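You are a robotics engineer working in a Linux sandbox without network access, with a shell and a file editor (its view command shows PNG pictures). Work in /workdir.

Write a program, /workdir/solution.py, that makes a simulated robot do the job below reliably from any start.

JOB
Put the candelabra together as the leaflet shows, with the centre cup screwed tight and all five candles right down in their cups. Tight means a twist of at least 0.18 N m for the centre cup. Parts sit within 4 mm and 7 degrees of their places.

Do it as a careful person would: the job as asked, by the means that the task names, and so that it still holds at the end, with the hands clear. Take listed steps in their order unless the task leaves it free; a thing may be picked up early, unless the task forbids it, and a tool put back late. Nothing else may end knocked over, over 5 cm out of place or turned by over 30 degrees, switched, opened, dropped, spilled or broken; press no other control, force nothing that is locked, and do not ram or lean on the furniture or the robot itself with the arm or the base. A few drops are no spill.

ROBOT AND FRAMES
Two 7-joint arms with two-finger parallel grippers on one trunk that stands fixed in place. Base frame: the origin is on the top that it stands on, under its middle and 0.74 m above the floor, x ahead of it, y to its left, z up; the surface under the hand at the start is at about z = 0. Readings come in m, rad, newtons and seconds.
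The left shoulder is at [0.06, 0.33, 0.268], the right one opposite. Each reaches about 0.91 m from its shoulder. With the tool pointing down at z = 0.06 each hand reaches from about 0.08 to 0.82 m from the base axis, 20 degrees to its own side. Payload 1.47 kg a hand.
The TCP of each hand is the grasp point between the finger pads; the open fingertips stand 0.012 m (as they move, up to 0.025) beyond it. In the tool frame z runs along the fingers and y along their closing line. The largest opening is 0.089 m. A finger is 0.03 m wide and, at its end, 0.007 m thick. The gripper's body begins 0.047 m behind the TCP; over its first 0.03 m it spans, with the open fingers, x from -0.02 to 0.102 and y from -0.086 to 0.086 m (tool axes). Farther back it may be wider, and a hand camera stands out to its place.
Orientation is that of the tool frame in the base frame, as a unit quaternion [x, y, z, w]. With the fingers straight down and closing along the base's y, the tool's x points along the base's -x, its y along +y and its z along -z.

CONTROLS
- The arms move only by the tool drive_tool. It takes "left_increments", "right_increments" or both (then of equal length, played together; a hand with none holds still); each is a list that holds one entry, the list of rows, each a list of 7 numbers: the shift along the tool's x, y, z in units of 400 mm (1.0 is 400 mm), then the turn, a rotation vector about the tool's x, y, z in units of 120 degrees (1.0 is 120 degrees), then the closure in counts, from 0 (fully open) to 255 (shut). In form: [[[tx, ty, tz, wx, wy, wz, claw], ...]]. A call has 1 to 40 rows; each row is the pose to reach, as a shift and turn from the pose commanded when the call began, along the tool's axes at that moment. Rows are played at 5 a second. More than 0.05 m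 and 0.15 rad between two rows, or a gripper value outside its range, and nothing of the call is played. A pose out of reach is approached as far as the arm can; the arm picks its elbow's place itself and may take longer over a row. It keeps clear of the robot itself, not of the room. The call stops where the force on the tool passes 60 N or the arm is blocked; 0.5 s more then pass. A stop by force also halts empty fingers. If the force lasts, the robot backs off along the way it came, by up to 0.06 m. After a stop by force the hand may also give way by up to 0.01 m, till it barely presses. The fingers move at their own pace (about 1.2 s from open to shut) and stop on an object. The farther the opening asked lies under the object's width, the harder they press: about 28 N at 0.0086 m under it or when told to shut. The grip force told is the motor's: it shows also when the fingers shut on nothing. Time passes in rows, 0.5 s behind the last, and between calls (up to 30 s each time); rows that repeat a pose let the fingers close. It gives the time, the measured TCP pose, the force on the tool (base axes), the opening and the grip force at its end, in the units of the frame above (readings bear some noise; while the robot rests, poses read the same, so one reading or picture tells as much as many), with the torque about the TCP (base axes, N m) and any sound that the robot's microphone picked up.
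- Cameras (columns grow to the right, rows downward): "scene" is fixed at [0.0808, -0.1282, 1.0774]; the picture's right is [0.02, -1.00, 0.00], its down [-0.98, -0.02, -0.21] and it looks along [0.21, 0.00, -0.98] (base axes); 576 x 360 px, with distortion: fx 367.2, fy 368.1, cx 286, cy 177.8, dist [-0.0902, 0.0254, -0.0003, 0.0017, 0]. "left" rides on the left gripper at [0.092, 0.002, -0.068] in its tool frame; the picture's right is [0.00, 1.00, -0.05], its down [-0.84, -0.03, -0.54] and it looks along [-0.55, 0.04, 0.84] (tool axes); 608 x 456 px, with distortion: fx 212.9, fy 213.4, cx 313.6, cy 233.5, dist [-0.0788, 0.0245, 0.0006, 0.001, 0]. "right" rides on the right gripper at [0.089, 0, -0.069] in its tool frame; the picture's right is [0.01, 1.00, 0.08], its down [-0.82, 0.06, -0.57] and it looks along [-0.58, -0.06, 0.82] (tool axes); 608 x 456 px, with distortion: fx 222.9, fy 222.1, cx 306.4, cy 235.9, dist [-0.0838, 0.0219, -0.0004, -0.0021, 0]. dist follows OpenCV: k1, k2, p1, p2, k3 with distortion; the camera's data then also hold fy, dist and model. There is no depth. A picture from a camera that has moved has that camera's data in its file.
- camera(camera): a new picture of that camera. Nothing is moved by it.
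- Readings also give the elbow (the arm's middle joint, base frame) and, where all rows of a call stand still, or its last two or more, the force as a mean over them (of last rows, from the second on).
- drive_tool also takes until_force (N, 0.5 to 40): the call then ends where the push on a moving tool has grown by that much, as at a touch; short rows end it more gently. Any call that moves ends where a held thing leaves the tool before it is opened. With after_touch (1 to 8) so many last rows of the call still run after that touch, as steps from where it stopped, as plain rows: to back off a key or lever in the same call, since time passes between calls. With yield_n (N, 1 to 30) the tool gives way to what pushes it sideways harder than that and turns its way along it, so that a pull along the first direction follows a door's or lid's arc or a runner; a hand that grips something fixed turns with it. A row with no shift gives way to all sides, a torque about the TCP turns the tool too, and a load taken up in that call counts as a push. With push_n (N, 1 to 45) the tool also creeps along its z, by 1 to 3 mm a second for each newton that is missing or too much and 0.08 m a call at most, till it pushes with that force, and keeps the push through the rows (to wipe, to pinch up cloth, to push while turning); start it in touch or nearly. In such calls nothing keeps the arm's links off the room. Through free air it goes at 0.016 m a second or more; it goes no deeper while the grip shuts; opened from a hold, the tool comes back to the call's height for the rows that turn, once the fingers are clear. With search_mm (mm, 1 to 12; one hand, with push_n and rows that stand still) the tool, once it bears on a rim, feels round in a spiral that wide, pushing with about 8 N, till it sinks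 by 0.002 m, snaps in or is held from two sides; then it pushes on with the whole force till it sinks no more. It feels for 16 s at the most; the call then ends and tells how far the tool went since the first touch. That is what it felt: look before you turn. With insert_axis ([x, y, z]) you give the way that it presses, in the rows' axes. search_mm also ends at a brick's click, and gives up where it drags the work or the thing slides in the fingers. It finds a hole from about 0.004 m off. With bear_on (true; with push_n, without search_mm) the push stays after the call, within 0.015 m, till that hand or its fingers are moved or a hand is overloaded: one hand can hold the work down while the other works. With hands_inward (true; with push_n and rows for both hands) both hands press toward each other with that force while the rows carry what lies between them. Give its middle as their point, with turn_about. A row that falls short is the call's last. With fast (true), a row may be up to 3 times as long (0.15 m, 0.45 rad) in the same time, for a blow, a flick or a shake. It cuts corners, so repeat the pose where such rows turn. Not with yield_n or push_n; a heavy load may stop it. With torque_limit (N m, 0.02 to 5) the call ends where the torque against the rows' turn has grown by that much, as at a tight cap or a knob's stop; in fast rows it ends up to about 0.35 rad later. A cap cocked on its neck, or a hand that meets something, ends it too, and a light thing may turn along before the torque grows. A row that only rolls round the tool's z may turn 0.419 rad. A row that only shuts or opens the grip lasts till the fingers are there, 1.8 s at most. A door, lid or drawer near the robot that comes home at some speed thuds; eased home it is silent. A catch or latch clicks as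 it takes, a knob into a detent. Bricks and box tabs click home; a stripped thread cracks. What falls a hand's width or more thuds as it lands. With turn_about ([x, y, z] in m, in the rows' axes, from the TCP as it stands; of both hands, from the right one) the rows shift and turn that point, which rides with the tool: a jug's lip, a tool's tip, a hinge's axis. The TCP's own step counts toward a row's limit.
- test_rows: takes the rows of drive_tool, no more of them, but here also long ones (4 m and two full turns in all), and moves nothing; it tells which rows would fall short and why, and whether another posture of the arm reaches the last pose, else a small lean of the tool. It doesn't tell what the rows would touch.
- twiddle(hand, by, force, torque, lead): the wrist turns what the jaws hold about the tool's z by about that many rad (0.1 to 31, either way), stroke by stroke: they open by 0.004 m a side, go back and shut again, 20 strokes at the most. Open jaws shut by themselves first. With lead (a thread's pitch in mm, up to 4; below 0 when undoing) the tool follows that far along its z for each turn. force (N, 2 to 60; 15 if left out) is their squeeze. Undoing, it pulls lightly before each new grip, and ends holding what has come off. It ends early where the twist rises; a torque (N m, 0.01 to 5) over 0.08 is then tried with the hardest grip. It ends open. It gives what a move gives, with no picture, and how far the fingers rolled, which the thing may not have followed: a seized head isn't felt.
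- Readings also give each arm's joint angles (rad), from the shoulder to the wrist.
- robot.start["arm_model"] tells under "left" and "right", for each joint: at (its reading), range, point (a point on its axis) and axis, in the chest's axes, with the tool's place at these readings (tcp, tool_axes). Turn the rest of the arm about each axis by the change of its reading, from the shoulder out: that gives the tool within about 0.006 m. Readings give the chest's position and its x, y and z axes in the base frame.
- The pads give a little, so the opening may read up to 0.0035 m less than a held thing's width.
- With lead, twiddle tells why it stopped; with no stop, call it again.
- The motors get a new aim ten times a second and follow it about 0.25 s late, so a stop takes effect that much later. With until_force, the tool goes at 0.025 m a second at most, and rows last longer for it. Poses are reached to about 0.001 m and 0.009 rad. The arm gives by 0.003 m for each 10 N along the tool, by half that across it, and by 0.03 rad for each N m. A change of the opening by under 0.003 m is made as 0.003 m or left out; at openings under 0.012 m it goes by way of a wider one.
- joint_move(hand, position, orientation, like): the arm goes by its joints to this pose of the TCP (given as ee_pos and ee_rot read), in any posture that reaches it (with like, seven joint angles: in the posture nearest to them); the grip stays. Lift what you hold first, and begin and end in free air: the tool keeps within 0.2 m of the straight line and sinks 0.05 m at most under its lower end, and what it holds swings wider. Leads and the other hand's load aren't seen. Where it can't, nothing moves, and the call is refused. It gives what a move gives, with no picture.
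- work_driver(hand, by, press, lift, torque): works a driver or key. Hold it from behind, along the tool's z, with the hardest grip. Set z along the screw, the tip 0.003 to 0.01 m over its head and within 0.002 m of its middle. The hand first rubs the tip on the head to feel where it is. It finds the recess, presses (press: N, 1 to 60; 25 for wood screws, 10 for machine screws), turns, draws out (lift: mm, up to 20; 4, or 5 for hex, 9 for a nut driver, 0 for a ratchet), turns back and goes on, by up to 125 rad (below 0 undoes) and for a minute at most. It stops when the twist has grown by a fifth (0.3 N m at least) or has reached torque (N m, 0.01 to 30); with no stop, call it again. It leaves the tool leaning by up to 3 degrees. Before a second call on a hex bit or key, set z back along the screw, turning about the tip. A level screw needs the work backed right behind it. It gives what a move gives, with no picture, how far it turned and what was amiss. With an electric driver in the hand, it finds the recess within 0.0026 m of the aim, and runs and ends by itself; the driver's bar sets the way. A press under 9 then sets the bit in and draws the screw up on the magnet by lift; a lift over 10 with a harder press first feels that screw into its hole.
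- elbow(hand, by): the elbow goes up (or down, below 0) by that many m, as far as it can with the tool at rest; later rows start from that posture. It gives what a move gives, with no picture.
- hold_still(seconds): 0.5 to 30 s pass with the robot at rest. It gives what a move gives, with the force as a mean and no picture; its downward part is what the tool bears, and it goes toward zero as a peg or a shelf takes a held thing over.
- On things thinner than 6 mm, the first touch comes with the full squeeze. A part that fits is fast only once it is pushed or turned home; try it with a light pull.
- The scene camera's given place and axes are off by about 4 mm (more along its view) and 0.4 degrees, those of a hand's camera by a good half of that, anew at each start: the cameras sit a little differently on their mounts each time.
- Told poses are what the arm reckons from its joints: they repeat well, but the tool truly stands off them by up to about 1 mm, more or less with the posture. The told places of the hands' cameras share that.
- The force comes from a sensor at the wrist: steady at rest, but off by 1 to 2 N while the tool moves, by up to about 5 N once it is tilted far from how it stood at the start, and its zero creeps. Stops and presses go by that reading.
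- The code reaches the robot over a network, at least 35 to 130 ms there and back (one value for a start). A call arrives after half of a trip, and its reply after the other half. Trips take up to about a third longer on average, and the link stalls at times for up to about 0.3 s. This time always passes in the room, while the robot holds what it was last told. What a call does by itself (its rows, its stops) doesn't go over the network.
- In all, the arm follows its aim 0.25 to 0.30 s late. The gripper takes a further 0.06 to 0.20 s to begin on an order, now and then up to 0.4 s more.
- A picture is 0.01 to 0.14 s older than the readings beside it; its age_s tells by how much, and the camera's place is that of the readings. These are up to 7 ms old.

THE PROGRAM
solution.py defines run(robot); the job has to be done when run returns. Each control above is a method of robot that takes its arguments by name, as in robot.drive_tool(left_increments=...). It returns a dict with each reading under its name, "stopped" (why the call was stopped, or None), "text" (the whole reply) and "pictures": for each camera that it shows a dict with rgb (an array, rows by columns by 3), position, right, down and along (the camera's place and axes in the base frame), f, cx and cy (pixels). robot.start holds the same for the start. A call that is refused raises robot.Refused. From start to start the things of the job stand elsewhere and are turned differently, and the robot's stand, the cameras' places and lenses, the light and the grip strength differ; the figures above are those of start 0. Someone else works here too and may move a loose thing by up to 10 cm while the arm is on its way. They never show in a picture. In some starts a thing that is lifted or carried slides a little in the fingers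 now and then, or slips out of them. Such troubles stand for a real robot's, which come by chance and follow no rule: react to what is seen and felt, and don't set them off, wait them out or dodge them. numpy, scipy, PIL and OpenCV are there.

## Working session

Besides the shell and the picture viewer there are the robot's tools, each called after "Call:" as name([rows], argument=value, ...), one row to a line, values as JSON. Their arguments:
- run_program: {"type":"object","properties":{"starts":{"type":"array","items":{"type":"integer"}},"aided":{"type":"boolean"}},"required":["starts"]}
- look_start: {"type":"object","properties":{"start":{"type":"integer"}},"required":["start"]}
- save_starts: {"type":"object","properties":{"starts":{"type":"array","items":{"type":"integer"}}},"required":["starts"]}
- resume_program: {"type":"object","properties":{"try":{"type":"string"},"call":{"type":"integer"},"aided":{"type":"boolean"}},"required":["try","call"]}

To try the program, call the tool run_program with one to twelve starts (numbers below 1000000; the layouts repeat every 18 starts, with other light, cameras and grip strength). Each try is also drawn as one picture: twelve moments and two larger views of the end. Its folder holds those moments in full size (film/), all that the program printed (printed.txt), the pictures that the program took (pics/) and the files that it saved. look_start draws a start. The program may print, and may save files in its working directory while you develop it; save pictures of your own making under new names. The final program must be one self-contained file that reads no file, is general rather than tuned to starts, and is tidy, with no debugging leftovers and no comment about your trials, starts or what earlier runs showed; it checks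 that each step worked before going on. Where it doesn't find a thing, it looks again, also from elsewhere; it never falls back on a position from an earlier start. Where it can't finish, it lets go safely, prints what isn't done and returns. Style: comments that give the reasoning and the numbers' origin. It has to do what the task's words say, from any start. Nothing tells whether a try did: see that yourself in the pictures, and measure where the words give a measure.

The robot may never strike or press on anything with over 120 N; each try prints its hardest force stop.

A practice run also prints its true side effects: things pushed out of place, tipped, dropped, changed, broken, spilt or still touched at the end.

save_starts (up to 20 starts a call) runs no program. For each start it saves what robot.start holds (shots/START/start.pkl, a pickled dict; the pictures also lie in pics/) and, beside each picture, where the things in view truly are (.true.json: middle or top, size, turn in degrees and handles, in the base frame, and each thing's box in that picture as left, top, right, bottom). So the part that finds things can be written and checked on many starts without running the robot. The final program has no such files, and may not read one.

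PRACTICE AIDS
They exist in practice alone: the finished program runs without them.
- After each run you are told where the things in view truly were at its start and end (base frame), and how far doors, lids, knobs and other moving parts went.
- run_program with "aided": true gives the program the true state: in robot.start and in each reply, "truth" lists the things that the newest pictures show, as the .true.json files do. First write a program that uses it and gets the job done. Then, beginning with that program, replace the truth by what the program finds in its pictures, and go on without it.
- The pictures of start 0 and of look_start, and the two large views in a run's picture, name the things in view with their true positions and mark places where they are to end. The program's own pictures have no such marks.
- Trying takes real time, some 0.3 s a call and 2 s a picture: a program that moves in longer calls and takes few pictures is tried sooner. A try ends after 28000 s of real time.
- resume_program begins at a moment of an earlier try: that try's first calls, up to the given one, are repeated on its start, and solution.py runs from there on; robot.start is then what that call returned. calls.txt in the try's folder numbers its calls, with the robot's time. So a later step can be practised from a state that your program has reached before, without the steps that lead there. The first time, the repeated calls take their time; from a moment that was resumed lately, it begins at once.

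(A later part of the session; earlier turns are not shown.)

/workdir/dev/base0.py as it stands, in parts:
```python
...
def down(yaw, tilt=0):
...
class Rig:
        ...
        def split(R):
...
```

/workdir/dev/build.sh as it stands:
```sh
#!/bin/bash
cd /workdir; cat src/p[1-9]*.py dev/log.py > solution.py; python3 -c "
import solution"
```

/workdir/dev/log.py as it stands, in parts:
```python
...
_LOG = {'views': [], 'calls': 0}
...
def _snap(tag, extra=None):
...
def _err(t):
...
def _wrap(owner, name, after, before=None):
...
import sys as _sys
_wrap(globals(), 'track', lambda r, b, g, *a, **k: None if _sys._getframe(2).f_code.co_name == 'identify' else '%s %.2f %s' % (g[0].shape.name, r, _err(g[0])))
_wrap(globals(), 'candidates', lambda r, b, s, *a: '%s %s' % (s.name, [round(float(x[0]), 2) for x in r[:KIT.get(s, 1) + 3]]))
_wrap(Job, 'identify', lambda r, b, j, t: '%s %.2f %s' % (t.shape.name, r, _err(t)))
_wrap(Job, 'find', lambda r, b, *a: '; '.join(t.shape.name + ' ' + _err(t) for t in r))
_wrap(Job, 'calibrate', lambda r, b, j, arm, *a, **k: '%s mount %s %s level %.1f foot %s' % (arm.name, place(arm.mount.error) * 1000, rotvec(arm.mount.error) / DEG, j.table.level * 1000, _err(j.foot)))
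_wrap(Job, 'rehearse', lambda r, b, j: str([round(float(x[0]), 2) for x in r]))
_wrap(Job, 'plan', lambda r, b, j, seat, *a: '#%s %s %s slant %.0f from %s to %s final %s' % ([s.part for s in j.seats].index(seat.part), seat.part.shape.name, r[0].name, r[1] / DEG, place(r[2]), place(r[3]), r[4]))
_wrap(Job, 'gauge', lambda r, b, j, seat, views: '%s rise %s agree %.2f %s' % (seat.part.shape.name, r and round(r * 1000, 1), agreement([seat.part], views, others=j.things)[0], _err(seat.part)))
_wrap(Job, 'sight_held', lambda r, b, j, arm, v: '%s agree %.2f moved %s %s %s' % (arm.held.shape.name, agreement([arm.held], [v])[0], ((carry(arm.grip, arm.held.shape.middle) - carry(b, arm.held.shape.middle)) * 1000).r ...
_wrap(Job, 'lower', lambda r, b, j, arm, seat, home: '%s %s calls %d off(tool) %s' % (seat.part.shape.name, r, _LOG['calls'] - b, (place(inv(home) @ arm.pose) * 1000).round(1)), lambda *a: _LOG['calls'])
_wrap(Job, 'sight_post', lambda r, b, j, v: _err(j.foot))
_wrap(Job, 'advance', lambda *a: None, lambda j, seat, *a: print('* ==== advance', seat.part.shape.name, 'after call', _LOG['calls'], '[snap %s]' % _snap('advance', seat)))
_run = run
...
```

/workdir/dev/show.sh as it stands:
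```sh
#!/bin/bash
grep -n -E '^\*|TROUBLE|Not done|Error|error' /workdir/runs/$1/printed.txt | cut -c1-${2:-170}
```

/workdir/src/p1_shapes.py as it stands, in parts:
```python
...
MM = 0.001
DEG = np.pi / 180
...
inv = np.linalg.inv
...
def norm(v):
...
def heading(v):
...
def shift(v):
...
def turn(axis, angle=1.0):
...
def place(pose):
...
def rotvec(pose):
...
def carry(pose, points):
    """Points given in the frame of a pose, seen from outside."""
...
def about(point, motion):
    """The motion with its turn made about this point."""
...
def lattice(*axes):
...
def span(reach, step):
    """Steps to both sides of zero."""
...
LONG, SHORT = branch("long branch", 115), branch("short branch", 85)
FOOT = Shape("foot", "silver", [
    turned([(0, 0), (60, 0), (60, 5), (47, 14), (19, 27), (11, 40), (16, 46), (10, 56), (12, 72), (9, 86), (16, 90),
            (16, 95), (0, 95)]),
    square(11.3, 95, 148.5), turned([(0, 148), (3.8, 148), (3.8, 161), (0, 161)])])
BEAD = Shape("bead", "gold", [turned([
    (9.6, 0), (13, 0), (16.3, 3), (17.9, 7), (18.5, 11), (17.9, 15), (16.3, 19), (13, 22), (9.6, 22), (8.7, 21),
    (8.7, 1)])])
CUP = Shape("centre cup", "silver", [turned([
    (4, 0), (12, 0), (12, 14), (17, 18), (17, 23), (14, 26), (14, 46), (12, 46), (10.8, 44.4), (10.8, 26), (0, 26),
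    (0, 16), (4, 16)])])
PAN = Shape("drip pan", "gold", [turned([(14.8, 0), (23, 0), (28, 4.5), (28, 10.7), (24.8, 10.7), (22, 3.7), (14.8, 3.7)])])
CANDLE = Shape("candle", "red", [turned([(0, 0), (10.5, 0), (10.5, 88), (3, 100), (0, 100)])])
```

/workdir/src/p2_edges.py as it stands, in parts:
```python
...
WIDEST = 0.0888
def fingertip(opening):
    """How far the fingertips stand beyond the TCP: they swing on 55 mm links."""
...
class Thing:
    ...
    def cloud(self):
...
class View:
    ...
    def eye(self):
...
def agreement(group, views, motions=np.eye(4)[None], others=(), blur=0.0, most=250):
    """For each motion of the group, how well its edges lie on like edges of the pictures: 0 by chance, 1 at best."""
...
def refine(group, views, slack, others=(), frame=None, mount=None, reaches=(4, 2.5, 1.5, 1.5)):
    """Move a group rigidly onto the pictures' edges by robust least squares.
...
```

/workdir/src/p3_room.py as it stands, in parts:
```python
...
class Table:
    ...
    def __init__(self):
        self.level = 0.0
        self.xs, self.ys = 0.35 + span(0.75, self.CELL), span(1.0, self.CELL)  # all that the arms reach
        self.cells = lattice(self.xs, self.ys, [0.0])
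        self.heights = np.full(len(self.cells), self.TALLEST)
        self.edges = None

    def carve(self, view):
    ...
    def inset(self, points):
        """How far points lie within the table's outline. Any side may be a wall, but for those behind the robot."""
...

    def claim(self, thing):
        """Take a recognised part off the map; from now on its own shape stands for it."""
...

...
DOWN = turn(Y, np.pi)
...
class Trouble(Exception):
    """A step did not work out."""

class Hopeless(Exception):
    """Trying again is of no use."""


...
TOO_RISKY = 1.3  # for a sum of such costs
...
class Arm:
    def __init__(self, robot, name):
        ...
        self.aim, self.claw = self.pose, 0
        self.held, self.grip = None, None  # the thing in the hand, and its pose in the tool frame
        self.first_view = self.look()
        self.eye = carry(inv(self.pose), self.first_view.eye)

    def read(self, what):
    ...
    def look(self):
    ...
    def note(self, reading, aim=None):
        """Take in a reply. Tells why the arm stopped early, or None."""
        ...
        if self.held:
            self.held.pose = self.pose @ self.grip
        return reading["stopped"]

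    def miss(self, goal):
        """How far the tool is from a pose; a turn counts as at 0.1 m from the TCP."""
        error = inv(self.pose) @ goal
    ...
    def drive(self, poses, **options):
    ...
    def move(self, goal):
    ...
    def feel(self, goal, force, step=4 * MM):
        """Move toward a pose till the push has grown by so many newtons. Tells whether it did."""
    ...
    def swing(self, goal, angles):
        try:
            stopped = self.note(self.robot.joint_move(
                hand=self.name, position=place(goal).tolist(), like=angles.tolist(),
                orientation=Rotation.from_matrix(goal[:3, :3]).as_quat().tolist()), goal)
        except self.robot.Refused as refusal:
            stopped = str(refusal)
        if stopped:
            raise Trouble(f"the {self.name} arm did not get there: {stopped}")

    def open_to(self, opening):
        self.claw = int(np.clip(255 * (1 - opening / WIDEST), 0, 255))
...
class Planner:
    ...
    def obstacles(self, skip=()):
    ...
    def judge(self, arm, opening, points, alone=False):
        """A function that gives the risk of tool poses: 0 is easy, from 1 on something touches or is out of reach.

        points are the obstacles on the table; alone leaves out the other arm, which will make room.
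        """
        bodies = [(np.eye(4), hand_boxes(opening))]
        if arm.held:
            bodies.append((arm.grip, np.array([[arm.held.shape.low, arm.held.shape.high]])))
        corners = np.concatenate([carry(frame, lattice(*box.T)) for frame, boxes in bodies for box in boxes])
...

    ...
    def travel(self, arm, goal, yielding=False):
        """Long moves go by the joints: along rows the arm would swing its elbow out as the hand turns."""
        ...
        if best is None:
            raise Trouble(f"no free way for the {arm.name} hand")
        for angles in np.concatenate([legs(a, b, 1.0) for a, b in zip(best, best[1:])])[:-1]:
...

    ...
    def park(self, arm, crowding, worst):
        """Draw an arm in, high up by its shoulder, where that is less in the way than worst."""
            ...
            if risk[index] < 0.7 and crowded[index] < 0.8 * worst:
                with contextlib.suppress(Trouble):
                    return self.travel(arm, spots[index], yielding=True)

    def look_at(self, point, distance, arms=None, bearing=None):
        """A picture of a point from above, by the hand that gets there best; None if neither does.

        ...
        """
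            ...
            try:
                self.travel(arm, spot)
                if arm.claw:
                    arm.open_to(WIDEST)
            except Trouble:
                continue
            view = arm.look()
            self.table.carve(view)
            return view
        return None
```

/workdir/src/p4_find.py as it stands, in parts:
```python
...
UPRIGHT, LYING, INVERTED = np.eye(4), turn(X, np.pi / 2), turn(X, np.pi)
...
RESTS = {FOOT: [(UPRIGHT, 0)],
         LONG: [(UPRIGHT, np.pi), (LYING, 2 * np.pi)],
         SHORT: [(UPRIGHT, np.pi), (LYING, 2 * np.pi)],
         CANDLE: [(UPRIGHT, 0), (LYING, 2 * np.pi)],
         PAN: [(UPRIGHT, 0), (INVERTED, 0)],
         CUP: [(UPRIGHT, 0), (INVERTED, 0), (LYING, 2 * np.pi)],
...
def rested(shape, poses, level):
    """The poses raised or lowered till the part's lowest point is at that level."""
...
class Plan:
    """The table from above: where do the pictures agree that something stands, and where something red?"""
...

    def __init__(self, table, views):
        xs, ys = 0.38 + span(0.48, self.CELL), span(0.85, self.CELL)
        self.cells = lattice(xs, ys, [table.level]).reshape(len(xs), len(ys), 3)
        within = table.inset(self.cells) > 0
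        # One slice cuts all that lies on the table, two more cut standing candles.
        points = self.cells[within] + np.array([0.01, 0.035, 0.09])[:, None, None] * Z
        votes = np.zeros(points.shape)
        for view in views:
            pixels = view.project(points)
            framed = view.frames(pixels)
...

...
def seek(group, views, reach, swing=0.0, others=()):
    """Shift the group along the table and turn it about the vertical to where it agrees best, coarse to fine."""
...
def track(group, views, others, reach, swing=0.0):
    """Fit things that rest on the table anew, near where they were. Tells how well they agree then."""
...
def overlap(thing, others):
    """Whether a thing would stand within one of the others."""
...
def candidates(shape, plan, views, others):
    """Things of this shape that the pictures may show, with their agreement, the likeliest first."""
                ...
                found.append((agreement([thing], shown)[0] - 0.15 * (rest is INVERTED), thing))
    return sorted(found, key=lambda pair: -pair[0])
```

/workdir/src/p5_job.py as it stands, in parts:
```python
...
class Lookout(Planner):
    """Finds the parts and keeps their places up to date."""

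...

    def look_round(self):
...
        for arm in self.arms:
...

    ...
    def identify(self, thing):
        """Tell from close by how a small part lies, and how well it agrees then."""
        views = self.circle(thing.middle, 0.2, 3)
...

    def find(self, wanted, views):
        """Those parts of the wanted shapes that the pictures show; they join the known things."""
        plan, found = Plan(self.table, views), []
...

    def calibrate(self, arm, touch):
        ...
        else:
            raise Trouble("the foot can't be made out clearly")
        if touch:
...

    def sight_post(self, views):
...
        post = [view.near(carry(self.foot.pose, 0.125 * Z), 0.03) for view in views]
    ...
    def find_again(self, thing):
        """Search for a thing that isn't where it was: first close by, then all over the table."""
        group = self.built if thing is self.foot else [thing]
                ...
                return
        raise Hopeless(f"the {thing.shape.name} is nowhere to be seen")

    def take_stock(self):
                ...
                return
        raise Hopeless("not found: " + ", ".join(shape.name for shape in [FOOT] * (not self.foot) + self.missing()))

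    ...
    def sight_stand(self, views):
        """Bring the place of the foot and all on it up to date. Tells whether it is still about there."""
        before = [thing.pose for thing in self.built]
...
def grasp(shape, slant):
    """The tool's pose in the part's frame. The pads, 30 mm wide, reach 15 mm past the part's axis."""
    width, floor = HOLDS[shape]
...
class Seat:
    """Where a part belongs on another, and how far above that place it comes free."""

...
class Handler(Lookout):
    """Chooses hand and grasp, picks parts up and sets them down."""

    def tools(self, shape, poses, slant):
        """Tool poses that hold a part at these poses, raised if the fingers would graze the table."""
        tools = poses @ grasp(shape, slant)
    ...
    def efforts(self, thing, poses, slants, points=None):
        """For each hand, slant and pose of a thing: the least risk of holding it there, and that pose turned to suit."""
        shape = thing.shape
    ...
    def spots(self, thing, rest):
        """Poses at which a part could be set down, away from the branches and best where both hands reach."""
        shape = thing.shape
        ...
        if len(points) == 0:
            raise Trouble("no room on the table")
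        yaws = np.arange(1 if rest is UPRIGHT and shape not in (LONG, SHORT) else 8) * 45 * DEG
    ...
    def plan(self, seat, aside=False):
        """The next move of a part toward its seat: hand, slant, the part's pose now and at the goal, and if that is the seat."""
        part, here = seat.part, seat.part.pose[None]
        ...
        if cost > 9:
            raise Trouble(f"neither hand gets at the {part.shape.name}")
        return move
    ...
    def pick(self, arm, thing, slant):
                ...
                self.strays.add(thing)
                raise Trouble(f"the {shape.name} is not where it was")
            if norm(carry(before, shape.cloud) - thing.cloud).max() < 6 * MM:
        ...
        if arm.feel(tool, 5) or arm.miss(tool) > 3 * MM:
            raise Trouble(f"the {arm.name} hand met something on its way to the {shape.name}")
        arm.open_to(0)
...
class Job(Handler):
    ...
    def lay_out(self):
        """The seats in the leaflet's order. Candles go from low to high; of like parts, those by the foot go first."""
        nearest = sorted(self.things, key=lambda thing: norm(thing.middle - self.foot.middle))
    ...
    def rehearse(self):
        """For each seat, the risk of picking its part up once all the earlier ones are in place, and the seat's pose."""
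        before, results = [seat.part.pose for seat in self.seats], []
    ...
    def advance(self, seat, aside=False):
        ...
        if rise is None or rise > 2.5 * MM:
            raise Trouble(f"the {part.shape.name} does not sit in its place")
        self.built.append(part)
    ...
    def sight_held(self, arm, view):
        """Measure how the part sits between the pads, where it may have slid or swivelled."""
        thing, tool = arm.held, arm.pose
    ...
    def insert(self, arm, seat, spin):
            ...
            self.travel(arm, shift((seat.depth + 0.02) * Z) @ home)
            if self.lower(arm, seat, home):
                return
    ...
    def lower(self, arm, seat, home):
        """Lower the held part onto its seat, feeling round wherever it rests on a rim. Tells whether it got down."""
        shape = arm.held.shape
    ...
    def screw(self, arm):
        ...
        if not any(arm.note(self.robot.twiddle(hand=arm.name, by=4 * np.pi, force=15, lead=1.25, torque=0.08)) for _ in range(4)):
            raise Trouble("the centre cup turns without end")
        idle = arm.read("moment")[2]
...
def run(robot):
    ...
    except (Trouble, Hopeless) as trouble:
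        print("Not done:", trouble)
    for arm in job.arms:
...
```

```bash
cd /workdir && cp -r src /tmp/src_v1 && python3 - <<'E'
p='src/p3_room.py'; s=open(p).read()
s=s.replace('''class Hopeless(Exception):''','''class NoWay(Trouble):
    """A move was not made, so nothing has been disturbed."""


class Hopeless(Exception):''')
s=s.replace('''        self.held, self.grip = None, None  # the thing in the hand, and its pose in the tool frame
''','''        # The thing in the hand, its pose in the tool frame, and the opening at which it was taken.
        self.held, self.grip, self.width = None, None, 0.0
''')
s=s.replace('''            self.held.pose = self.pose @ self.grip
        return''','''            self.held.pose = self.pose @ self.grip
            if self.opening < self.width - 3 * MM:
                lost, self.held = self.held, None
                raise Trouble(f"the {lost.shape.name} slipped out of the {self.name} hand")
        return''')
s=s.replace('''        try:
            stopped = self.note(self.robot.joint_move(
                hand=self.name, position=place(goal).tolist(), like=angles.tolist(),
                orientation=Rotation.from_matrix(goal[:3, :3]).as_quat().tolist()), goal)
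        except self.robot.Refused as refusal:
            stopped = str(refusal)
        if stopped:
            raise Trouble(f"the {self.name} arm did not get there: {stopped}")
''','''        try:
            reply = self.robot.joint_move(hand=self.name, position=place(goal).tolist(), like=angles.tolist(),
                                          orientation=Rotation.from_matrix(goal[:3, :3]).as_quat().tolist())
        except self.robot.Refused as refusal:
            raise NoWay(f"the {self.name} arm refused a move: {refusal}") from refusal
        if self.note(reply, goal):
            raise Trouble(f"the {self.name} arm did not get there: {reply['stopped']}")
''')
s=s.replace('raise Trouble(f"no free way','raise NoWay(f"no free way')
s=s.replace('''                with contextlib.suppress(Trouble):
                    return self.travel''','''                with contextlib.suppress(NoWay):
                    return self.travel''')
s=s.replace('''            try:
                self.travel(arm, spot)
                if arm.claw:
                    arm.open_to(WIDEST)
            except Trouble:
                continue
            view = arm.look()
            self.table.carve(view)
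            return view
''','''            with contextlib.suppress(NoWay):
                self.travel(arm, spot)
                if arm.claw:
                    arm.open_to(WIDEST)
                view = arm.look()
                self.table.carve(view)
                return view
''')
s=s.replace('''    def claim(self, thing):''','''    def height_at(self, point):
        return self.heights[norm((self.cells - point)[:, :2]).argmin()]

    def claim(self, thing):''')
s=s.replace("        self.level = 0.0\n","        self.level = -0.005  # midway in the range that the robot's stand allows, till it is felt\n")
open(p,'w').write(s)

p='src/p4_find.py'; s=open(p).read()
s=s.replace('''    def __init__(self, table, views):
        xs, ys''','''    def __init__(self, table, views, known):
        self.table = table
        xs, ys''')
s=s.replace('''        within = table.inset(self.cells) > 0
''','''        within = table.inset(self.cells) > 0
        for thing in known:  # left out, so that a part right beside one still stands out
            low = thing.cloud[thing.cloud[:, 2] < table.level + 0.045]
            near = norm((self.cells - thing.middle)[..., :2]) < thing.shape.radius + 0.01
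            within[near] &= cKDTree(low[:, :2]).query(self.cells[near][:, :2])[0] > 5 * MM
''')
s=s.replace('''    return sorted(found, key=lambda pair: -pair[0])''','''    # Where the map shows something tall, it is more likely a tin or an arm's base.
    return sorted(found, key=lambda pair: plan.table.height_at(pair[1].middle) / 2 - pair[0])''')
s=s.replace('''         CANDLE: [(UPRIGHT, 0), (LYING, 2 * np.pi)],''','''         CANDLE: [(UPRIGHT, 0)] + [(LYING @ turn(X, prop), 2 * np.pi) for prop in (0, 0.3, -0.3)],  # one end on the block''')
open(p,'w').write(s)
E
cat > src/p5_look.py <<'E'


# ---------------------------------------------------------------------------
# Looking round
# ---------------------------------------------------------------------------

KIT = {LONG: 1, SHORT: 1, PAN: 4, BEAD: 1, CANDLE: 5, CUP: 1}
BRANCHES = (LONG, SHORT)
# The least agreement at which a part counts as seen: well over half of what it gives in its true place.
SEEN = {FOOT: 0.3, LONG: 0.3, SHORT: 0.3, PAN: 0.5, BEAD: 0.42, CANDLE: 0.4, CUP: 0.28}
STUD_TOP = FOOT.high[2]


def upright(thing):
    return thing.pose[2, 2] > 0.9


def round_from_above(thing):
    return thing.shape not in BRANCHES and abs(thing.pose[2, 2]) > 0.9


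def plumb(arm, point):
    """The tool at that point, straight down and rolled as it is now."""
    return shift(point) @ turn(Z, heading(arm.pose[:3, 1]) - np.pi / 2) @ DOWN


class Lookout(Planner):
    """Finds the parts and keeps their places up to date."""

    def __init__(self, robot):
        super().__init__(robot)
        self.foot, self.built = None, []  # built: the foot and all that is on it

    def look_round(self):
        """Roll each hand on the spot, to learn how far the table extends before the arms go anywhere."""
        for arm in self.arms:
            start = arm.pose
            for roll in (110 * DEG, -110 * DEG):
                with contextlib.suppress(NoWay):
                    self.travel(arm, start @ turn(Z, roll), yielding=True)
                    self.table.carve(arm.look())

    def survey(self, again):
        """Pictures of the whole table; each time again they are taken from another side."""
        views, bearing = [], again * 2.1 if again else None
        for arm in self.arms[::-1]:
            for row, y in enumerate((0.09, 0.29, 0.5)):
                for x in (0.58, 0.38, 0.18)[::(-1) ** row]:
                    point = np.array([x, np.sign(arm.shoulder[1]) * y, self.table.level])
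                    if self.table.inset(point) > 0:
                        views.append(self.look_at(point, 0.4, [arm], bearing) or self.look_at(point, 0.45, None, bearing))
        return [view for view in views if view]

    def circle(self, point, distances, arms=None):
        """Pictures of a point from all round, one for each distance."""
        views = (self.look_at(point, distance, arms, 2 * np.pi * index / len(distances))
                 for index, distance in enumerate(distances))
        return [view for view in views if view]

    def identify(self, thing):
        """Tell from close by how a small part lies, and how well it agrees then."""
        shape, others = thing.shape, [t for t in self.things if t is not thing]
        views = self.circle(thing.middle, [0.2] * 3) or self.circle(thing.middle, [0.3] * 3)
        best = (0, thing.pose)
        for rest, period in RESTS[shape] if views else ():
            for yaw in np.arange(0, period or 1, np.pi / 3):
                pose = shift(thing.middle) @ turn(Z, yaw) @ rest @ shift(-shape.middle)
                guess = Thing(shape, rested(shape, pose, self.table.level))
                score = track([guess], views, others, 0.015, np.pi / 6 * bool(period))
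                if shape is CANDLE:  # it may stand in the block, or lean on it
                    refine([guess], views, [2 * MM, 2 * MM, 3 * MM, 3 * DEG, 3 * DEG, DEG], others)
                    score = agreement([guess], views, others=others)[0]
                best = max(best, (score, guess.pose), key=lambda pair: pair[0])
        score, thing.pose = best
        return score

    def find(self, wanted, views, fallen=False):
        """Those parts of the wanted shapes that the pictures show; they join the known things."""
        plan, found = Plan(self.table, views, self.things), []
        for shape in dict.fromkeys(wanted):
            count, doubts = wanted.count(shape), 0
            for score, thing in candidates(shape, plan, views, self.things):
                if count == 0 or doubts == 4:
                    break
                if score < SEEN[shape] / 3 or overlap(thing, self.things):
                    continue
                self.things.append(thing)
                if shape.radius < 0.08 and (fallen or shape is CUP or score < SEEN[shape] or not upright(thing)):
                    score = self.identify(thing)
                elif shape is CANDLE:  # the holes of its block end 4 mm above the table
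                    thing.pose = shift(4 * MM * Z) @ thing.pose
                elif score < SEEN[shape] and (close := self.circle(thing.middle, [0.3] * 2)):
                    score = track([thing], close, self.things, 0.01, 4 * DEG)
                if score < SEEN[shape] or overlap(thing, self.things):
                    self.things.remove(thing)
                    doubts += 1
                else:
                    self.table.claim(thing)
                    found.append(thing)
                    count -= 1
        return found

    def find_again(self, thing):
        """Search for a thing that isn't where it was: first close by, then all over the table."""
        group = self.built if thing is self.foot else [thing]
        last = thing.middle * (1, 1, 0) + self.table.level * Z
        for attempt in range(4):
            # While the hands look for it, it stays among the obstacles.
            views = self.survey(attempt - 1) if attempt else self.circle(last, [0.42] * 4)
            self.things = [t for t in self.things if t not in group]
            try:
                found = self.find([thing.shape], views, fallen=True)
            finally:
                self.things += group
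            if found:
                self.things.remove(found[0])
                return found[0].pose
        raise Hopeless(f"the {thing.shape.name} is nowhere to be seen")

    def sight_post(self, views):
        """Find which way the foot's square post faces."""
        post = [view.near(carry(self.foot.pose, 0.125 * Z), 0.03) for view in views]
        poses = self.foot.pose @ turn(Z, np.arange(-45, 45, 3) * DEG)
        scores = [agreement([Thing(FOOT, pose)], post)[0] for pose in poses]
        self.foot.pose = poses[ndimage.gaussian_filter1d(scores, 1, mode="wrap").argmax()]
        refine([self.foot], post, [0, 0, 0, 0, 0, 2 * DEG], reaches=(2, 1.5))

    def circle_post(self, arms=None):
        """Five sides, so that each picture sees the square at another angle."""
        return self.circle(carry(self.foot.pose, 0.13 * Z), (0.22, 0.15, 0.22, 0.15, 0.22), arms)

    def feel_level(self, arm):
        """Touch the foot's stud with the shut fingers: that gives the table's level."""
        over = plumb(arm, carry(self.foot.pose, (STUD_TOP + fingertip(0)) * Z))
        self.travel(arm, shift(0.02 * Z) @ over)
        arm.open_to(0)
        touched = arm.feel(shift(-0.008 * Z) @ over, 2, step=MM)
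        level = place(arm.pose)[2] - fingertip(0) - STUD_TOP
        arm.move(shift(0.03 * Z) @ over)
        if not touched:
            raise Trouble("the foot's stud is not where it was seen")
        self.table.level, self.foot.pose = level, rested(FOOT, self.foot.pose, level)

    def calibrate(self):
        """Learn how each hand's camera sits, from pictures all round the foot."""
        foot, taken = self.foot, []
        for arm in sorted(self.arms, key=lambda arm: norm(arm.shoulder - foot.middle)):
            arm.mount.error = np.eye(4)
            views = self.circle_post([arm])
            if len(views) < 2:
                continue
            seek([foot], views, 0.012)
            for _ in range(2):
                refine([foot], views, [5 * MM, 5 * MM, 5 * MM * (not taken), 0, 0, 0], mount=arm.mount, reaches=(5, 3, 2, 1.5))
                if not taken:
                    self.sight_post(views)
            if min(agreement([foot], [view])[0] for view in views) < SEEN[FOOT]:
                raise Trouble("the foot can't be made out clearly")
            if not taken:
                self.feel_level(arm)
                refine([foot], views, [2 * MM, 2 * MM, 0, 0, 0, 0], mount=arm.mount)
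            taken += views
        self.sight_post(taken)

    def missing(self):
        return [shape for shape, count in KIT.items() for _ in range(count - sum(t.shape is shape for t in self.things))]

    def take_stock(self):
        """Find the foot, calibrate on it, then find the other parts."""
        views = [arm.first_view for arm in self.arms]
        self.look_round()
        for again in range(4):
            with contextlib.suppress(Trouble):
                views = self.survey(again) + views * (again == 0)
                if not self.built:
                    self.things = []
                    for self.foot in self.find([FOOT], views):
                        self.calibrate()
                        self.built = [self.foot]
                if self.built and len(self.missing()) == len(self.find(self.missing(), views)):
                    return
        raise Hopeless("not found: " + ", ".join(shape.name for shape in (self.missing() if self.built else [FOOT])))

    def sight_stand(self, views):
        """Bring the place of the foot and all on it up to date. Tells whether it is still about there."""
        if not views:
            return False
        before = [thing.pose for thing in self.built]
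        seek(self.built, views, 0.012, others=self.things)
        for thing in self.built:
            if thing.shape in BRANCHES:  # each has 6 degrees of play to either side on the post
                group = [thing] + [t for t in self.built if abs(carry(inv(thing.pose), t.middle)[0]) > 0.05]
                swings = about(thing.middle, turn(Z, span(14 * DEG, 0.5 * DEG)))
                best = swings[agreement(group, views, swings, self.things, blur=1).argmax()]
                for member in group:
                    member.pose = best @ member.pose
                refine(group, views, [0, 0, 0, 0, 0, DEG], self.things, reaches=(2.5, 1.5))
        if track(self.built, views, self.things, 0, DEG * (len(self.built) > 1)) > SEEN[FOOT]:
            return True
        for thing, pose in zip(self.built, before):
            thing.pose = pose
        return False

    def regain_stand(self):
        """Make sure of the stand's place after a mishap, which may have shifted or turned it."""
        if self.sight_stand(self.circle(self.foot.middle, [0.35] * 2)):
            return
        motion = shift(place(self.find_again(self.foot)) - place(self.foot.pose))
        for thing in self.built:
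            thing.pose = motion @ thing.pose
        bare = len(self.built) == 1
        views = self.circle_post() if bare else self.circle(self.foot.middle, [0.35] * 3)
        if views:
            track(self.built, views, self.things, 0.004, 0 if bare else np.pi)
        if not self.sight_stand(views):
            raise Trouble("the foot can't be made out clearly")
        if bare:
            self.sight_post(views)
E
cat > src/p6_handle.py <<'E'


# ---------------------------------------------------------------------------
# Handling the parts
# ---------------------------------------------------------------------------

# Width between the pads, and the height on the part down to which the fingers reach:
# just clear of the table, of the cup's collar, and of the candles next door.
HOLDS = {LONG: (0.032, 0.003), SHORT: (0.032, 0.003), BEAD: (0.037, 0.003), PAN: (0.055, 0.002),
         CUP: (0.0285, 0.028), CANDLE: (0.021, 0.058)}
PLAY = 0.02  # the jaws open that much wider than the part
HOVER = 0.06  # the hand takes a last look from that far off
# Slants of the tool against a part's axis: to carry it upright, to stand it up, and to carry it lying.
CARRYING = np.array([0, 12, -12, 22, -22, 30, -30]) * DEG
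RIGHTING = np.array([-33, 55, 62]) * DEG
LAYING = np.array([90, -90]) * DEG
STRAIGHT = CARRYING[:1]


def grasp(shape, slant):
    """The tool's pose in the part's frame. The pads, 30 mm wide, reach 15 mm past the part's axis."""
    width, floor = HOLDS[shape]
    tool, ahead = turn(Y, slant) @ DOWN, -1 if slant > 0 else 1
    corners = carry(tool, lattice((-0.015, 0.015), [0], [fingertip(width)]))
    return shift([ahead * (0.015 - (ahead * corners[:, 0]).max()), 0, floor - corners[:, 2].min()]) @ tool


class Seat:
    """Where a part belongs on another, and how far above that place it comes free."""

    def __init__(self, part, base, offset, depth):
        self.part, self.base, self.offset, self.depth = part, base, offset, depth

    @property
    def pose(self):
        return self.base.pose @ self.offset


class Handler(Lookout):
    """Chooses hand and grasp, picks parts up and sets them down."""

    def __init__(self, robot):
        super().__init__(robot)
        # After each mishap more chance enters the choice, so that another grasp gets its turn.
        self.mishaps, self.chance = 0, np.random.default_rng(0)

    def tools(self, shape, poses, slant):
        """Tool poses that hold a part at these poses, raised if the fingers would graze the table."""
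        tools = poses @ grasp(shape, slant)
        lowest = carry(tools, lattice((-0.016, 0.016), [0], [fingertip(HOLDS[shape][0])]))[..., 2].min(-1)
        return shift((self.table.level + 0.002 - lowest).clip(0, None)[..., None] * Z) @ tools

    def efforts(self, thing, poses, slants, points=None):
        """For each hand, slant and pose of a thing: the least risk of holding it there, and that pose turned to suit."""
        shape = thing.shape
        points = self.obstacles([thing]) if points is None else points
        spun_poses = poses[:, None] @ turn(Z, np.arange(0, 360, 180 if shape in BRANCHES else 22.5) * DEG)
        costs = np.zeros((2, len(slants), *spun_poses.shape[:2]))
        for a, arm in enumerate(self.arms):
            risk = self.judge(arm, HOLDS[shape][0] + PLAY, points, alone=True)
            for s, slant in enumerate(slants):
                tools = self.tools(shape, spun_poses.reshape(-1, 4, 4), slant)
                cost = 9.0 * ((abs(tools[:, 2, 1]) > 0.2) | (tools[:, 2, 2] > -0.4))  # the jaws close level, from above
                for way in (0 * Z, -HOVER * tools[:, :3, 2], 2 * HOVER * Z):
                    left = cost < 2
                    if left.any():
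                        cost[left] = np.maximum(cost[left], risk((shift(way) @ tools)[left]))
                # Of equally safe grasps, take an upright one near the hand, at an easy distance from the shoulder.
                cost += 9 * (cost > TOO_RISKY) + 0.35 * abs(slant) * (slants is CARRYING) + 0.1 * arm.miss(tools)
                cost += 0.3 * abs(norm((place(tools) - arm.shoulder)[:, :2]) - 0.4)
                cost += 0.05 * self.mishaps * (self.chance.random(len(cost)) + self.chance.random())
                costs[a, s] = cost.reshape(len(poses), -1)
        return costs.min(-1), spun_poses[np.arange(len(poses)), costs.argmin(-1)]

    def spots(self, thing, rest):
        """Poses at which a part could be set down, away from the branches and best where both hands reach."""
        shape = thing.shape
        points = lattice(np.arange(0.1, 0.7, 0.04), span(0.68, 0.04), [0])
        room = cKDTree(self.obstacles([thing])[:, :2]).query(points[:, :2])[0] - shape.radius
        free = (room > 0.015) & (self.table.inset(points) > 0.12) & (norm((points - self.foot.middle)[:, :2]) > 0.19)
        points = points[free][np.argsort((norm(points - 0.3 * X) - 2 * room.clip(0, 0.05))[free])[:16]]
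        if len(points) == 0:
            raise NoWay("no room on the table")
        yaws = np.arange(1 if rest is UPRIGHT and shape not in BRANCHES else 8) * 45 * DEG
        poses = shift(points)[:, None] @ turn(Z, yaws) @ rest @ shift(-shape.middle)
        return rested(shape, poses.reshape(-1, 4, 4), self.table.level)

    def plan(self, seat, aside):
        """The next move of a part toward its seat: hand, slant, the part's pose now and at the goal, and if that is the seat."""
        part, points = seat.part, self.obstacles([seat.part])
        fitting, seated = self.efforts(part, seat.pose[None], STRAIGHT, points[norm((points - place(seat.pose))[:, :2]) > 0.021])
        moves = []

        def consider(slants, leaving, goals, final=False):
            taking, here = self.efforts(part, part.pose[None], slants)
            a, s, g = np.unravel_index((taking + leaving).argmin(), leaving.shape)
            moves.append(((taking + leaving).min(), self.arms[a], slants[s], here[a, s, 0], goals[a, s, g], final))

        def by_way_of(spots, slants, onward):
            """Each stop on the table, where a hand can take the part afresh, counts as a risk of 0.6."""
            leaving, goals = self.efforts(part, spots, slants)
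            consider(slants, leaving + onward + 0.6, goals)

        if upright(part) and not aside:
            consider(STRAIGHT, fitting, seated, final=True)
        if not moves or moves[0][0] > 1.1:
            spots = self.spots(part, UPRIGHT)
            onward = (self.efforts(part, spots, STRAIGHT)[0] + fitting).min((0, 1))
            by_way_of(spots, CARRYING if upright(part) else RIGHTING, onward)
            if not upright(part) and moves[0][0] > 1.9:
                spots = self.spots(part, LYING)
                by_way_of(spots, LAYING, self.efforts(part, spots, RIGHTING)[0].min((0, 1)) + onward.min() + 0.6)
        cost, *move = min(moves, key=lambda move: move[0])
        if cost > 9:
            raise NoWay(f"neither hand gets at the {part.shape.name}")
        return move

    def pick(self, arm, thing, slant):
        shape = thing.shape
        arm.open_to(HOLDS[shape][0] + PLAY)
        for _ in range(3):
            self.travel(arm, self.tools(shape, thing.pose, slant) @ shift(-HOVER * Z))
            before, swing = thing.pose, 0 if round_from_above(thing) else 0.01 / shape.radius
            if track([thing], [arm.look()], self.things, 0.015, swing) < SEEN[shape]:
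                thing.pose = before
                raise Trouble(f"the {shape.name} is not where it was")
            if norm(carry(before, shape.cloud) - thing.cloud).max() < 6 * MM:
                break
        tool = self.tools(shape, thing.pose, slant)
        if arm.feel(tool, 5) or arm.miss(tool) > 3 * MM:
            raise Trouble(f"the {arm.name} hand met something on its way to the {shape.name}")
        arm.open_to(0)
        # The pads give, so the opening may read up to 3.5 mm under the part's width.
        if not -5 * MM < arm.opening - HOLDS[shape][0] < 3 * MM:
            raise Trouble(f"the {shape.name} is not between the fingers as it should be")
        arm.held, arm.grip, arm.width = thing, inv(arm.pose) @ thing.pose, arm.opening
        arm.grip[1, 3] = 0  # the jaws centre it
        arm.move(shift(HOVER * Z) @ arm.aim)

    def sight_held(self, arm, view):
        """Measure how the part sits between the pads, where it may have slid or swivelled."""
        thing, tool = arm.held, arm.pose
        pads, swivel = tool @ shift(0.015 * Z), 3 * DEG * (thing.shape in BRANCHES)
        x, z, pitch, yaw = lattice(span(6 * MM, 1.5 * MM), np.arange(-3, 13, 1.5) * MM, span(8 * DEG, 4 * DEG),
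                                   span(2 * swivel, 2 * DEG)).T
        motions = pads @ shift(np.c_[x, 0 * x, z]) @ turn(Y, pitch) @ turn(Z, yaw) @ inv(pads)
        slid = Thing(thing.shape, motions[agreement([thing], [view], motions, blur=1.5).argmax()] @ thing.pose)
        refine([thing], [view], [MM, MM, 0, DEG, 2 * DEG, swivel], frame=pads)
        refine([slid], [view], [MM, MM, MM, DEG, 2 * DEG, swivel], frame=pads)
        # One picture tells depth poorly, so a slide counts only if it fits clearly better.
        if agreement([slid], [view])[0] > agreement([thing], [view])[0] + 0.04:
            thing.pose = slid.pose
        arm.grip = inv(tool) @ thing.pose

    def let_go(self, arm):
        arm.held = None
        arm.open_to(arm.opening + PLAY)
        arm.move(arm.aim @ shift(-0.07 * Z))

    def set_down(self, arm, goal):
        thing = arm.held
        self.travel(arm, shift(0.04 * Z) @ goal @ inv(arm.grip))
        self.sight_held(arm, arm.look())
        tool = goal @ inv(arm.grip)
        arm.move(shift(0.02 * Z) @ tool)
        arm.feel(shift(-3 * MM * Z) @ tool, 3, step=1.5 * MM)
        self.let_go(arm)
        thing.pose = goal

    def put_away(self, arm):
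        """Set the held part down on any free spot."""
        thing = arm.held
        slant = np.arctan2(-arm.grip[0, 2], arm.grip[2, 2] * -1)
        for rest in (UPRIGHT, LYING):
            costs, goals = (result[self.arms.index(arm), 0] for result in self.efforts(thing, self.spots(thing, rest), [slant]))
            for index in np.argsort(costs)[:min(4, (costs < 9).sum())]:
                with contextlib.suppress(NoWay):
                    return self.set_down(arm, goals[index])
        raise Trouble(f"there is no place for the {thing.shape.name}")

    def free_hands(self):
        """Back the hands out of whatever they are at, and set down what they hold."""
        for arm in self.arms:
            low = place(arm.pose)[2] < 0.28
            if low and not arm.held and arm.claw == 255:
                arm.open_to(arm.opening + PLAY)
            if low:
                arm.feel(shift(HOVER * Z) @ arm.aim if arm.held else arm.aim @ shift(-HOVER * Z), 12)
            if arm.held:
                self.put_away(arm)
E
cat > src/p7_job.py <<'E'


# ---------------------------------------------------------------------------
# The job
# ---------------------------------------------------------------------------

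SEATED = 2.5 * MM  # a part no higher than this is down; the job allows 4 mm
THREAD = 5.3 * MM  # the centre cup drops onto its stud till this much is left to screw
# Twists in N m. The job asks for 0.18, and the wrist reads to about 0.03.
TIGHT, TIGHTEST = 0.21, 0.26


class Job(Handler):
    def __init__(self, robot):
        super().__init__(robot)
        self.seats, self.tight = [], False

    def lay_out(self):
        """The seats in the leaflet's order. Candles go from low to high; of like parts, those by the foot go first."""
        nearest = sorted(self.things, key=lambda thing: norm(thing.middle - self.foot.middle))
        (long,), (short,), pans, (bead,), candles, (cup,) = ([t for t in nearest if t.shape is shape] for shape in KIT)
        stack = ((long, 0.095, 0), (bead, 0.111, 0), (short, 0.133, np.pi / 2), (cup, 0.149, 0))
        seats = [Seat(part, self.foot, shift(z * Z) @ turn(Z, yaw), STUD_TOP - z) for part, z, yaw in stack]
        sockets = [(long, -0.115), (long, 0.115), (short, -0.085), (short, 0.085)]
        for parts, z in ((pans, 0.0178), (candles, 0.022)):
            seats += [Seat(part, base, shift([x, 0, z]), 0.042 - z) for part, (base, x) in zip(parts, sockets)]
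        return seats + [Seat(candles[4], cup, shift(0.026 * Z), 0.02)]

    def access(self, part):
        return self.efforts(part, part.pose[None], CARRYING if upright(part) else LAYING)[0].min()

    def rehearse(self):
        """For each seat, the risk of picking its part up once all the earlier ones are in place, and the seat's pose."""
        before, results = [seat.part.pose for seat in self.seats], []
        for seat in self.seats:
            results.append((self.access(seat.part), seat.pose))
            seat.part.pose = seat.pose
        for seat, pose in zip(self.seats, before):
            seat.part.pose = pose
        return results

    def prepare(self):
        """Find everything, choose the way of the long branch, stand up what lies and move what it would overhang."""
        self.take_stock()
        self.seats, options = self.lay_out(), []
        for _ in range(2):
            self.foot.pose = self.foot.pose @ turn(Z, np.pi / 2)
            options.append((self.rehearse(), self.foot.pose))
        results, self.foot.pose = min(options, key=lambda option: sum(min(risk, 1) for risk, _ in option[0]))
        for seat, (risk, pose) in zip(self.seats, results):
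            if not upright(seat.part) or risk > self.access(seat.part) + 0.4:
                self.persist(self.set_aside, Seat(seat.part, self.foot, inv(self.foot.pose) @ pose, seat.depth))

    def persist(self, step, seat):
        """Repeat a step till it reports success, and look things over after each mishap."""
        self.mishaps, trouble = 0, None
        for _ in range(12):
            try:
                if trouble:
                    self.recover(seat)
                trouble = None
                if step(seat):
                    return
            except Trouble as mishap:
                self.mishaps, trouble = self.mishaps + 1, mishap
        raise Hopeless(str(trouble or f"no progress with the {seat.part.shape.name}"))

    def recover(self, seat):
        """Empty the hands, and see where the stand and the part are now."""
        part = seat.part
        self.free_hands()
        self.regain_stand()
        if part in self.built:
            return
        last = part.pose
        if norm((part.middle - place(seat.pose))[:2]) < 0.04 and self.gauge(seat, self.circle_seat(seat)) is not None:
            return
        part.pose = rested(part.shape, last, self.table.level)
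        part.pose = self.find_again(part)

    def set_aside(self, seat):
        arm, slant, seat.part.pose, goal, _ = self.plan(seat, aside=True)
        self.pick(arm, seat.part, slant)
        self.set_down(arm, goal)
        return upright(seat.part)

    def advance(self, seat):
        """Bring a part one move nearer to its seat. Tells whether it sits there."""
        part = seat.part
        if part in self.built:
            return True
        arm, slant, part.pose, goal, final = self.plan(seat, aside=False)
        spin = inv(seat.pose) @ goal
        self.pick(arm, part, slant)
        if not final:
            self.set_down(arm, goal)
            return False
        self.insert(arm, seat, spin)
        if part.shape is CUP:
            self.run_down(arm)
        self.let_go(arm)
        self.gauge(seat, [arm.look()])
        if part not in self.built:
            raise Trouble(f"the {part.shape.name} does not sit in its place")
        return True

    def circle_seat(self, seat):
        return self.circle(carry(seat.pose, seat.part.shape.high[2] * Z), [0.2] * 3)

    def gauge(self, seat, views):
        """How far above its seat a part is seen, or None if it isn't there. If it is down, it counts as built in."""
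        part = seat.part
        if not self.sight_stand(views):
            raise Trouble("the stand is not where it was")
        guess = Thing(part.shape, seat.pose @ turn(Z, heading((inv(seat.pose) @ part.pose)[:3, 0])))
        others = [thing for thing in self.things if thing is not part]
        rise, yaw = lattice(np.arange(-3 * MM, seat.depth + 4 * MM, MM), span(6 * DEG * (part.shape in BRANCHES), 0.75 * DEG)).T
        motions = shift(rise[:, None] * Z) @ about(guess.middle, turn(Z, yaw))
        guess.pose = motions[agreement([guess], views, motions, others, blur=0.8).argmax()] @ guess.pose
        lean = DEG * (part.shape is CANDLE)  # a candle has that much play in its socket
        refine([guess], views, [0.1 * MM, 0.1 * MM, MM, lean, lean, 0], others, frame=seat.pose @ shift(0.01 * Z), reaches=(3, 2, 1.5))
        self.built = [thing for thing in self.built if thing is not part]
        if agreement([guess], views, others=others)[0] < 0.25:
            return None
        part.pose, rise = guess.pose, (place(guess.pose) - place(seat.pose))[2]
        if rise < SEATED:
            part.pose = shift(place(seat.pose) - place(part.pose)) @ part.pose
            self.built.append(part)
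        return rise

    def sight_seat(self, arm, seat, above):
        """With the part in the hand, measure both it and its seat in the same pictures, so that their errors cancel."""
        part, views = arm.held, []
        for side in (-0.03, 0.03):  # from straight above, the part would hide its seat
            with contextlib.suppress(NoWay):
                self.travel(arm, above @ shift(side * Y))
                views.append(arm.look())
        if not views:
            raise NoWay(f"no way to the place of the {part.shape.name}")
        self.sight_held(arm, views[-1])
        for view in views:
            view.load = Thing(part.shape, view.tool @ arm.grip)
        self.things.remove(part)
        there = self.sight_stand(views)
        self.things.append(part)
        if not there:
            raise Trouble("the stand is not where it was")
        copies, mouth = [copy.copy(thing) for thing in self.built], carry(seat.pose, seat.depth * Z)
        refine(copies, [view.near(mouth, 0.025) for view in views], [MM, MM, MM, 0, 0, 0], reaches=(3, 2, 1.5))
        return shift(place(copies[0].pose) - place(self.built[0].pose)) @ seat.pose

    def insert(self, arm, seat, spin):
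        for swivel in (0, 5 * DEG, -5 * DEG):  # the post may face a little otherwise than it seemed
            above = shift((seat.depth + 0.045) * Z) @ seat.pose @ spin @ grasp(seat.part.shape, 0)
            target = self.sight_seat(arm, seat, above) @ spin @ turn(Z, swivel)
            home = target @ inv(arm.grip)
            self.travel(arm, shift((seat.depth + 0.02) * Z) @ home)
            if self.lower(arm, shift(THREAD * (seat.part.shape is CUP) * Z) @ home):
                return
            arm.move(shift((place(above) - place(arm.pose))[2] * Z) @ arm.pose)
        raise Trouble(f"the {seat.part.shape.name} does not go on")

    def lower(self, arm, home):
        """Lower the held part onto its seat, feeling round wherever it rests on a rim. Tells whether it got down."""
        def rise():
            return (place(arm.pose) - place(home))[2]

        # At about 19 N on the long branch's end the stand would tip.
        for push in (6, 9, 12):
            arm.feel(shift(-(rise() + 4 * MM) * Z) @ arm.aim, 3, step=1.5 * MM)
            if rise() > SEATED:
                arm.drive(np.array([arm.aim] * 2), push_n=push, search_mm=3, insert_axis=(-arm.aim[2, :3]).tolist())
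                arm.aim = arm.pose
            if rise() < SEATED:
                if arm.held.shape is CANDLE:
                    arm.drive(np.array([arm.aim] * 8), push_n=8)
                    arm.aim = arm.pose
                return True
        return False

    def run_down(self, arm):
        """Spin the cup down its thread with a light grip."""
        arm.held = None
        arm.open_to(HOLDS[CUP][0] + 0.01)
        arm.move(plumb(arm, place(self.foot.pose) * (1, 1, 0) + place(arm.pose) * Z))
        # The stud is an M8, of 1.25 mm pitch, and takes a good four turns.
        for _ in range(4):
            if arm.note(self.robot.twiddle(hand=arm.name, by=4 * np.pi, force=15, lead=1.25, torque=0.08)):
                return
        raise Trouble("the centre cup turns without end")

    def tighten(self, seat):
        """Twist the cup by its collar, where the pads have most leverage, and read the torque at the wrist."""
        points = self.obstacles([seat.part])
        points = points[norm((points - place(seat.pose))[:, :2]) > 0.021]
        costs, poses = self.efforts(seat.part, seat.pose[None], STRAIGHT, points)
        arm = self.arms[costs.argmin()]
        # The jaws close across the short branch, whose bows rise beside the collar.
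        tools = seat.pose @ turn(Z, np.array([100, -80]) * DEG) @ shift((0.0155 + fingertip(0.034)) * Z) @ DOWN
        risk = self.judge(arm, 0.046, points, alone=True)
        tool = tools[(risk(tools) + risk(tools @ turn(Z, 24 * DEG)) + 0.1 * arm.miss(tools)).argmin()]
        arm.open_to(0.046)
        self.travel(arm, shift(HOVER * Z) @ tool)
        if arm.feel(tool, 5):
            raise Trouble("the hand met something beside the centre cup")
        idle, twists = arm.read("moment")[2], [0]
        arm.open_to(0)
        # By its own weight the foot may hold on the cloth to 0.2 N m only, so the hand presses it down.
        # Too much of that uses up the pads' friction; later tries vary it.
        push = (14, 22, 8)[self.mishaps % 3]
        arm.drive(np.array([arm.aim] * 5), push_n=push, bear_on=True)
        while len(twists) < 9 and np.mean(twists[-2:]) < TIGHTEST:
            arm.drive(np.array([arm.aim @ turn(Z, 3 * DEG)] * 3), push_n=push, bear_on=True)
            twists.append(arm.read("moment")[2] - idle)
            self.tight |= bool(np.mean(twists[-2:]) > TIGHT)
        arm.drive(np.array([arm.aim] * 8), push_n=1)
        arm.aim = arm.pose
        self.let_go(arm)
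        if not self.sight_stand([arm.look()]):
            self.regain_stand()
        if not self.tight:
            raise Trouble("the centre cup does not get tight")
        return True

    def inspect(self):
        """Look the whole candelabra over; what seems amiss gets a closer look."""
        views = self.circle(carry(self.foot.pose, 0.17 * Z), [0.27] * 4)
        for seat in self.seats:
            self.gauge(seat, views)
            if seat.part not in self.built:
                self.gauge(seat, self.circle_seat(seat))

    def work(self):
        self.prepare()
        for seat in self.seats:
            self.persist(self.advance, seat)
            if seat.part.shape is CUP and not self.tight:
                self.persist(self.tighten, seat)
        self.inspect()

    def undone(self):
        loose = [f"a {seat.part.shape.name} is not in its place" for seat in self.seats if seat.part not in self.built]
        return (loose if self.seats else ["nothing is put together"]) + ["the centre cup is not tight"] * (not self.tight)

    def withdraw(self):
        """Leave the hands empty and high up by the shoulders."""
        with contextlib.suppress(Trouble):
            self.free_hands()
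        for arm in self.arms:
            with contextlib.suppress(Trouble):
                self.park(arm, lambda angles: np.zeros(len(angles)), 1)


def run(robot):
    job = Job(robot)
    try:
        job.work()
    except (Trouble, Hopeless) as trouble:
        print("Stopped:", trouble)
    job.withdraw()
    print("Not done: " + "; ".join(job.undone()) if job.undone() else "The candelabra is put together.")
E
rm src/p5_job.py
python3 - <<'E'
p='/workdir/src/p3_room.py'; s=open(p).read()
s=s.replace("        if arm.held:\n            bodies.append","        if arm.held and not alone:\n            bodies.append")
s=s.replace("points are the obstacles on the table; alone leaves out the other arm, which will make room.","points are the obstacles on the table. alone leaves out the hand's load and the other arm, which will make room.")
open(p,'w').write(s)
p='/workdir/dev/log.py'; s=open(p).read()
import re
L=s.split('\n'); out=[]
for l in L:
    if l.startswith("_wrap(Job, 'calibrate'"): l="""_wrap(Job, 'calibrate', lambda r, b, j: ' '.join('%s %s %s' % (arm.name, place(arm.mount.error) * 1000, rotvec(arm.mount.error) / DEG) for arm in j.arms) + ' level %.1f foot %s' % (j.table.level * 1000, _err(j.foot)))"""
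    if l.startswith("_wrap(Job, 'find'"): l=l.replace("*a:","*a, **k:")
    if l.startswith("_wrap(Job, 'plan'"): l=l.replace("seat, *a:","seat, *a, **k:")
    if l.startswith("_wrap(Job, 'lower'"): l=l.replace("arm, seat, home","arm, home").replace("seat.part.shape","arm.held.shape")
    if l.startswith("_wrap(Job, 'advance'"): l="for _n in ('advance', 'set_aside', 'tighten', 'recover'): _wrap(Job, _n, lambda *a: None, lambda j, seat, n=_n: print('* ====', n, seat.part.shape.name, 'after call', _LOG['calls'], '[snap %s]' % _snap(n, seat)))"
    out.append(l)
open(p,'w').write('\n'.join(out))
E
dev/build.sh; cat > /tmp/a.py <<'E'
exec(open('dev/lib.py').read())
for sl in (0.3,-0.6,1.0):
    g=inv(grasp(CUP,sl)); print(sl, np.arctan2(-g[0,2],-g[2,2]), np.arctan2(g[0,2],-g[2,2]))
print(FOOT.high)
E
python3 /tmp/a.py
```

```text
0.3 -0.2999999999999999 0.2999999999999999
-0.6 0.6000000000000002 -0.6000000000000002
1.0 -0.9999999999999997 0.9999999999999997
[0.06 0.06 0.16]
```

```bash
cd /workdir && sed -i 's/slant = np.arctan2(-arm.grip\[0, 2\], arm.grip\[2, 2\] \* -1)/slant = np.arctan2(arm.grip[0, 2], -arm.grip[2, 2])/' src/p6_handle.py && sed -i 's/^STUD_TOP = FOOT.high\[2\]/STUD_TOP = 0.161/' src/p5_look.py && dev/build.sh; sed -i "s/Not done|/Not done|Stopped|put together|/" dev/show.sh
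```

```text
(no output)
```

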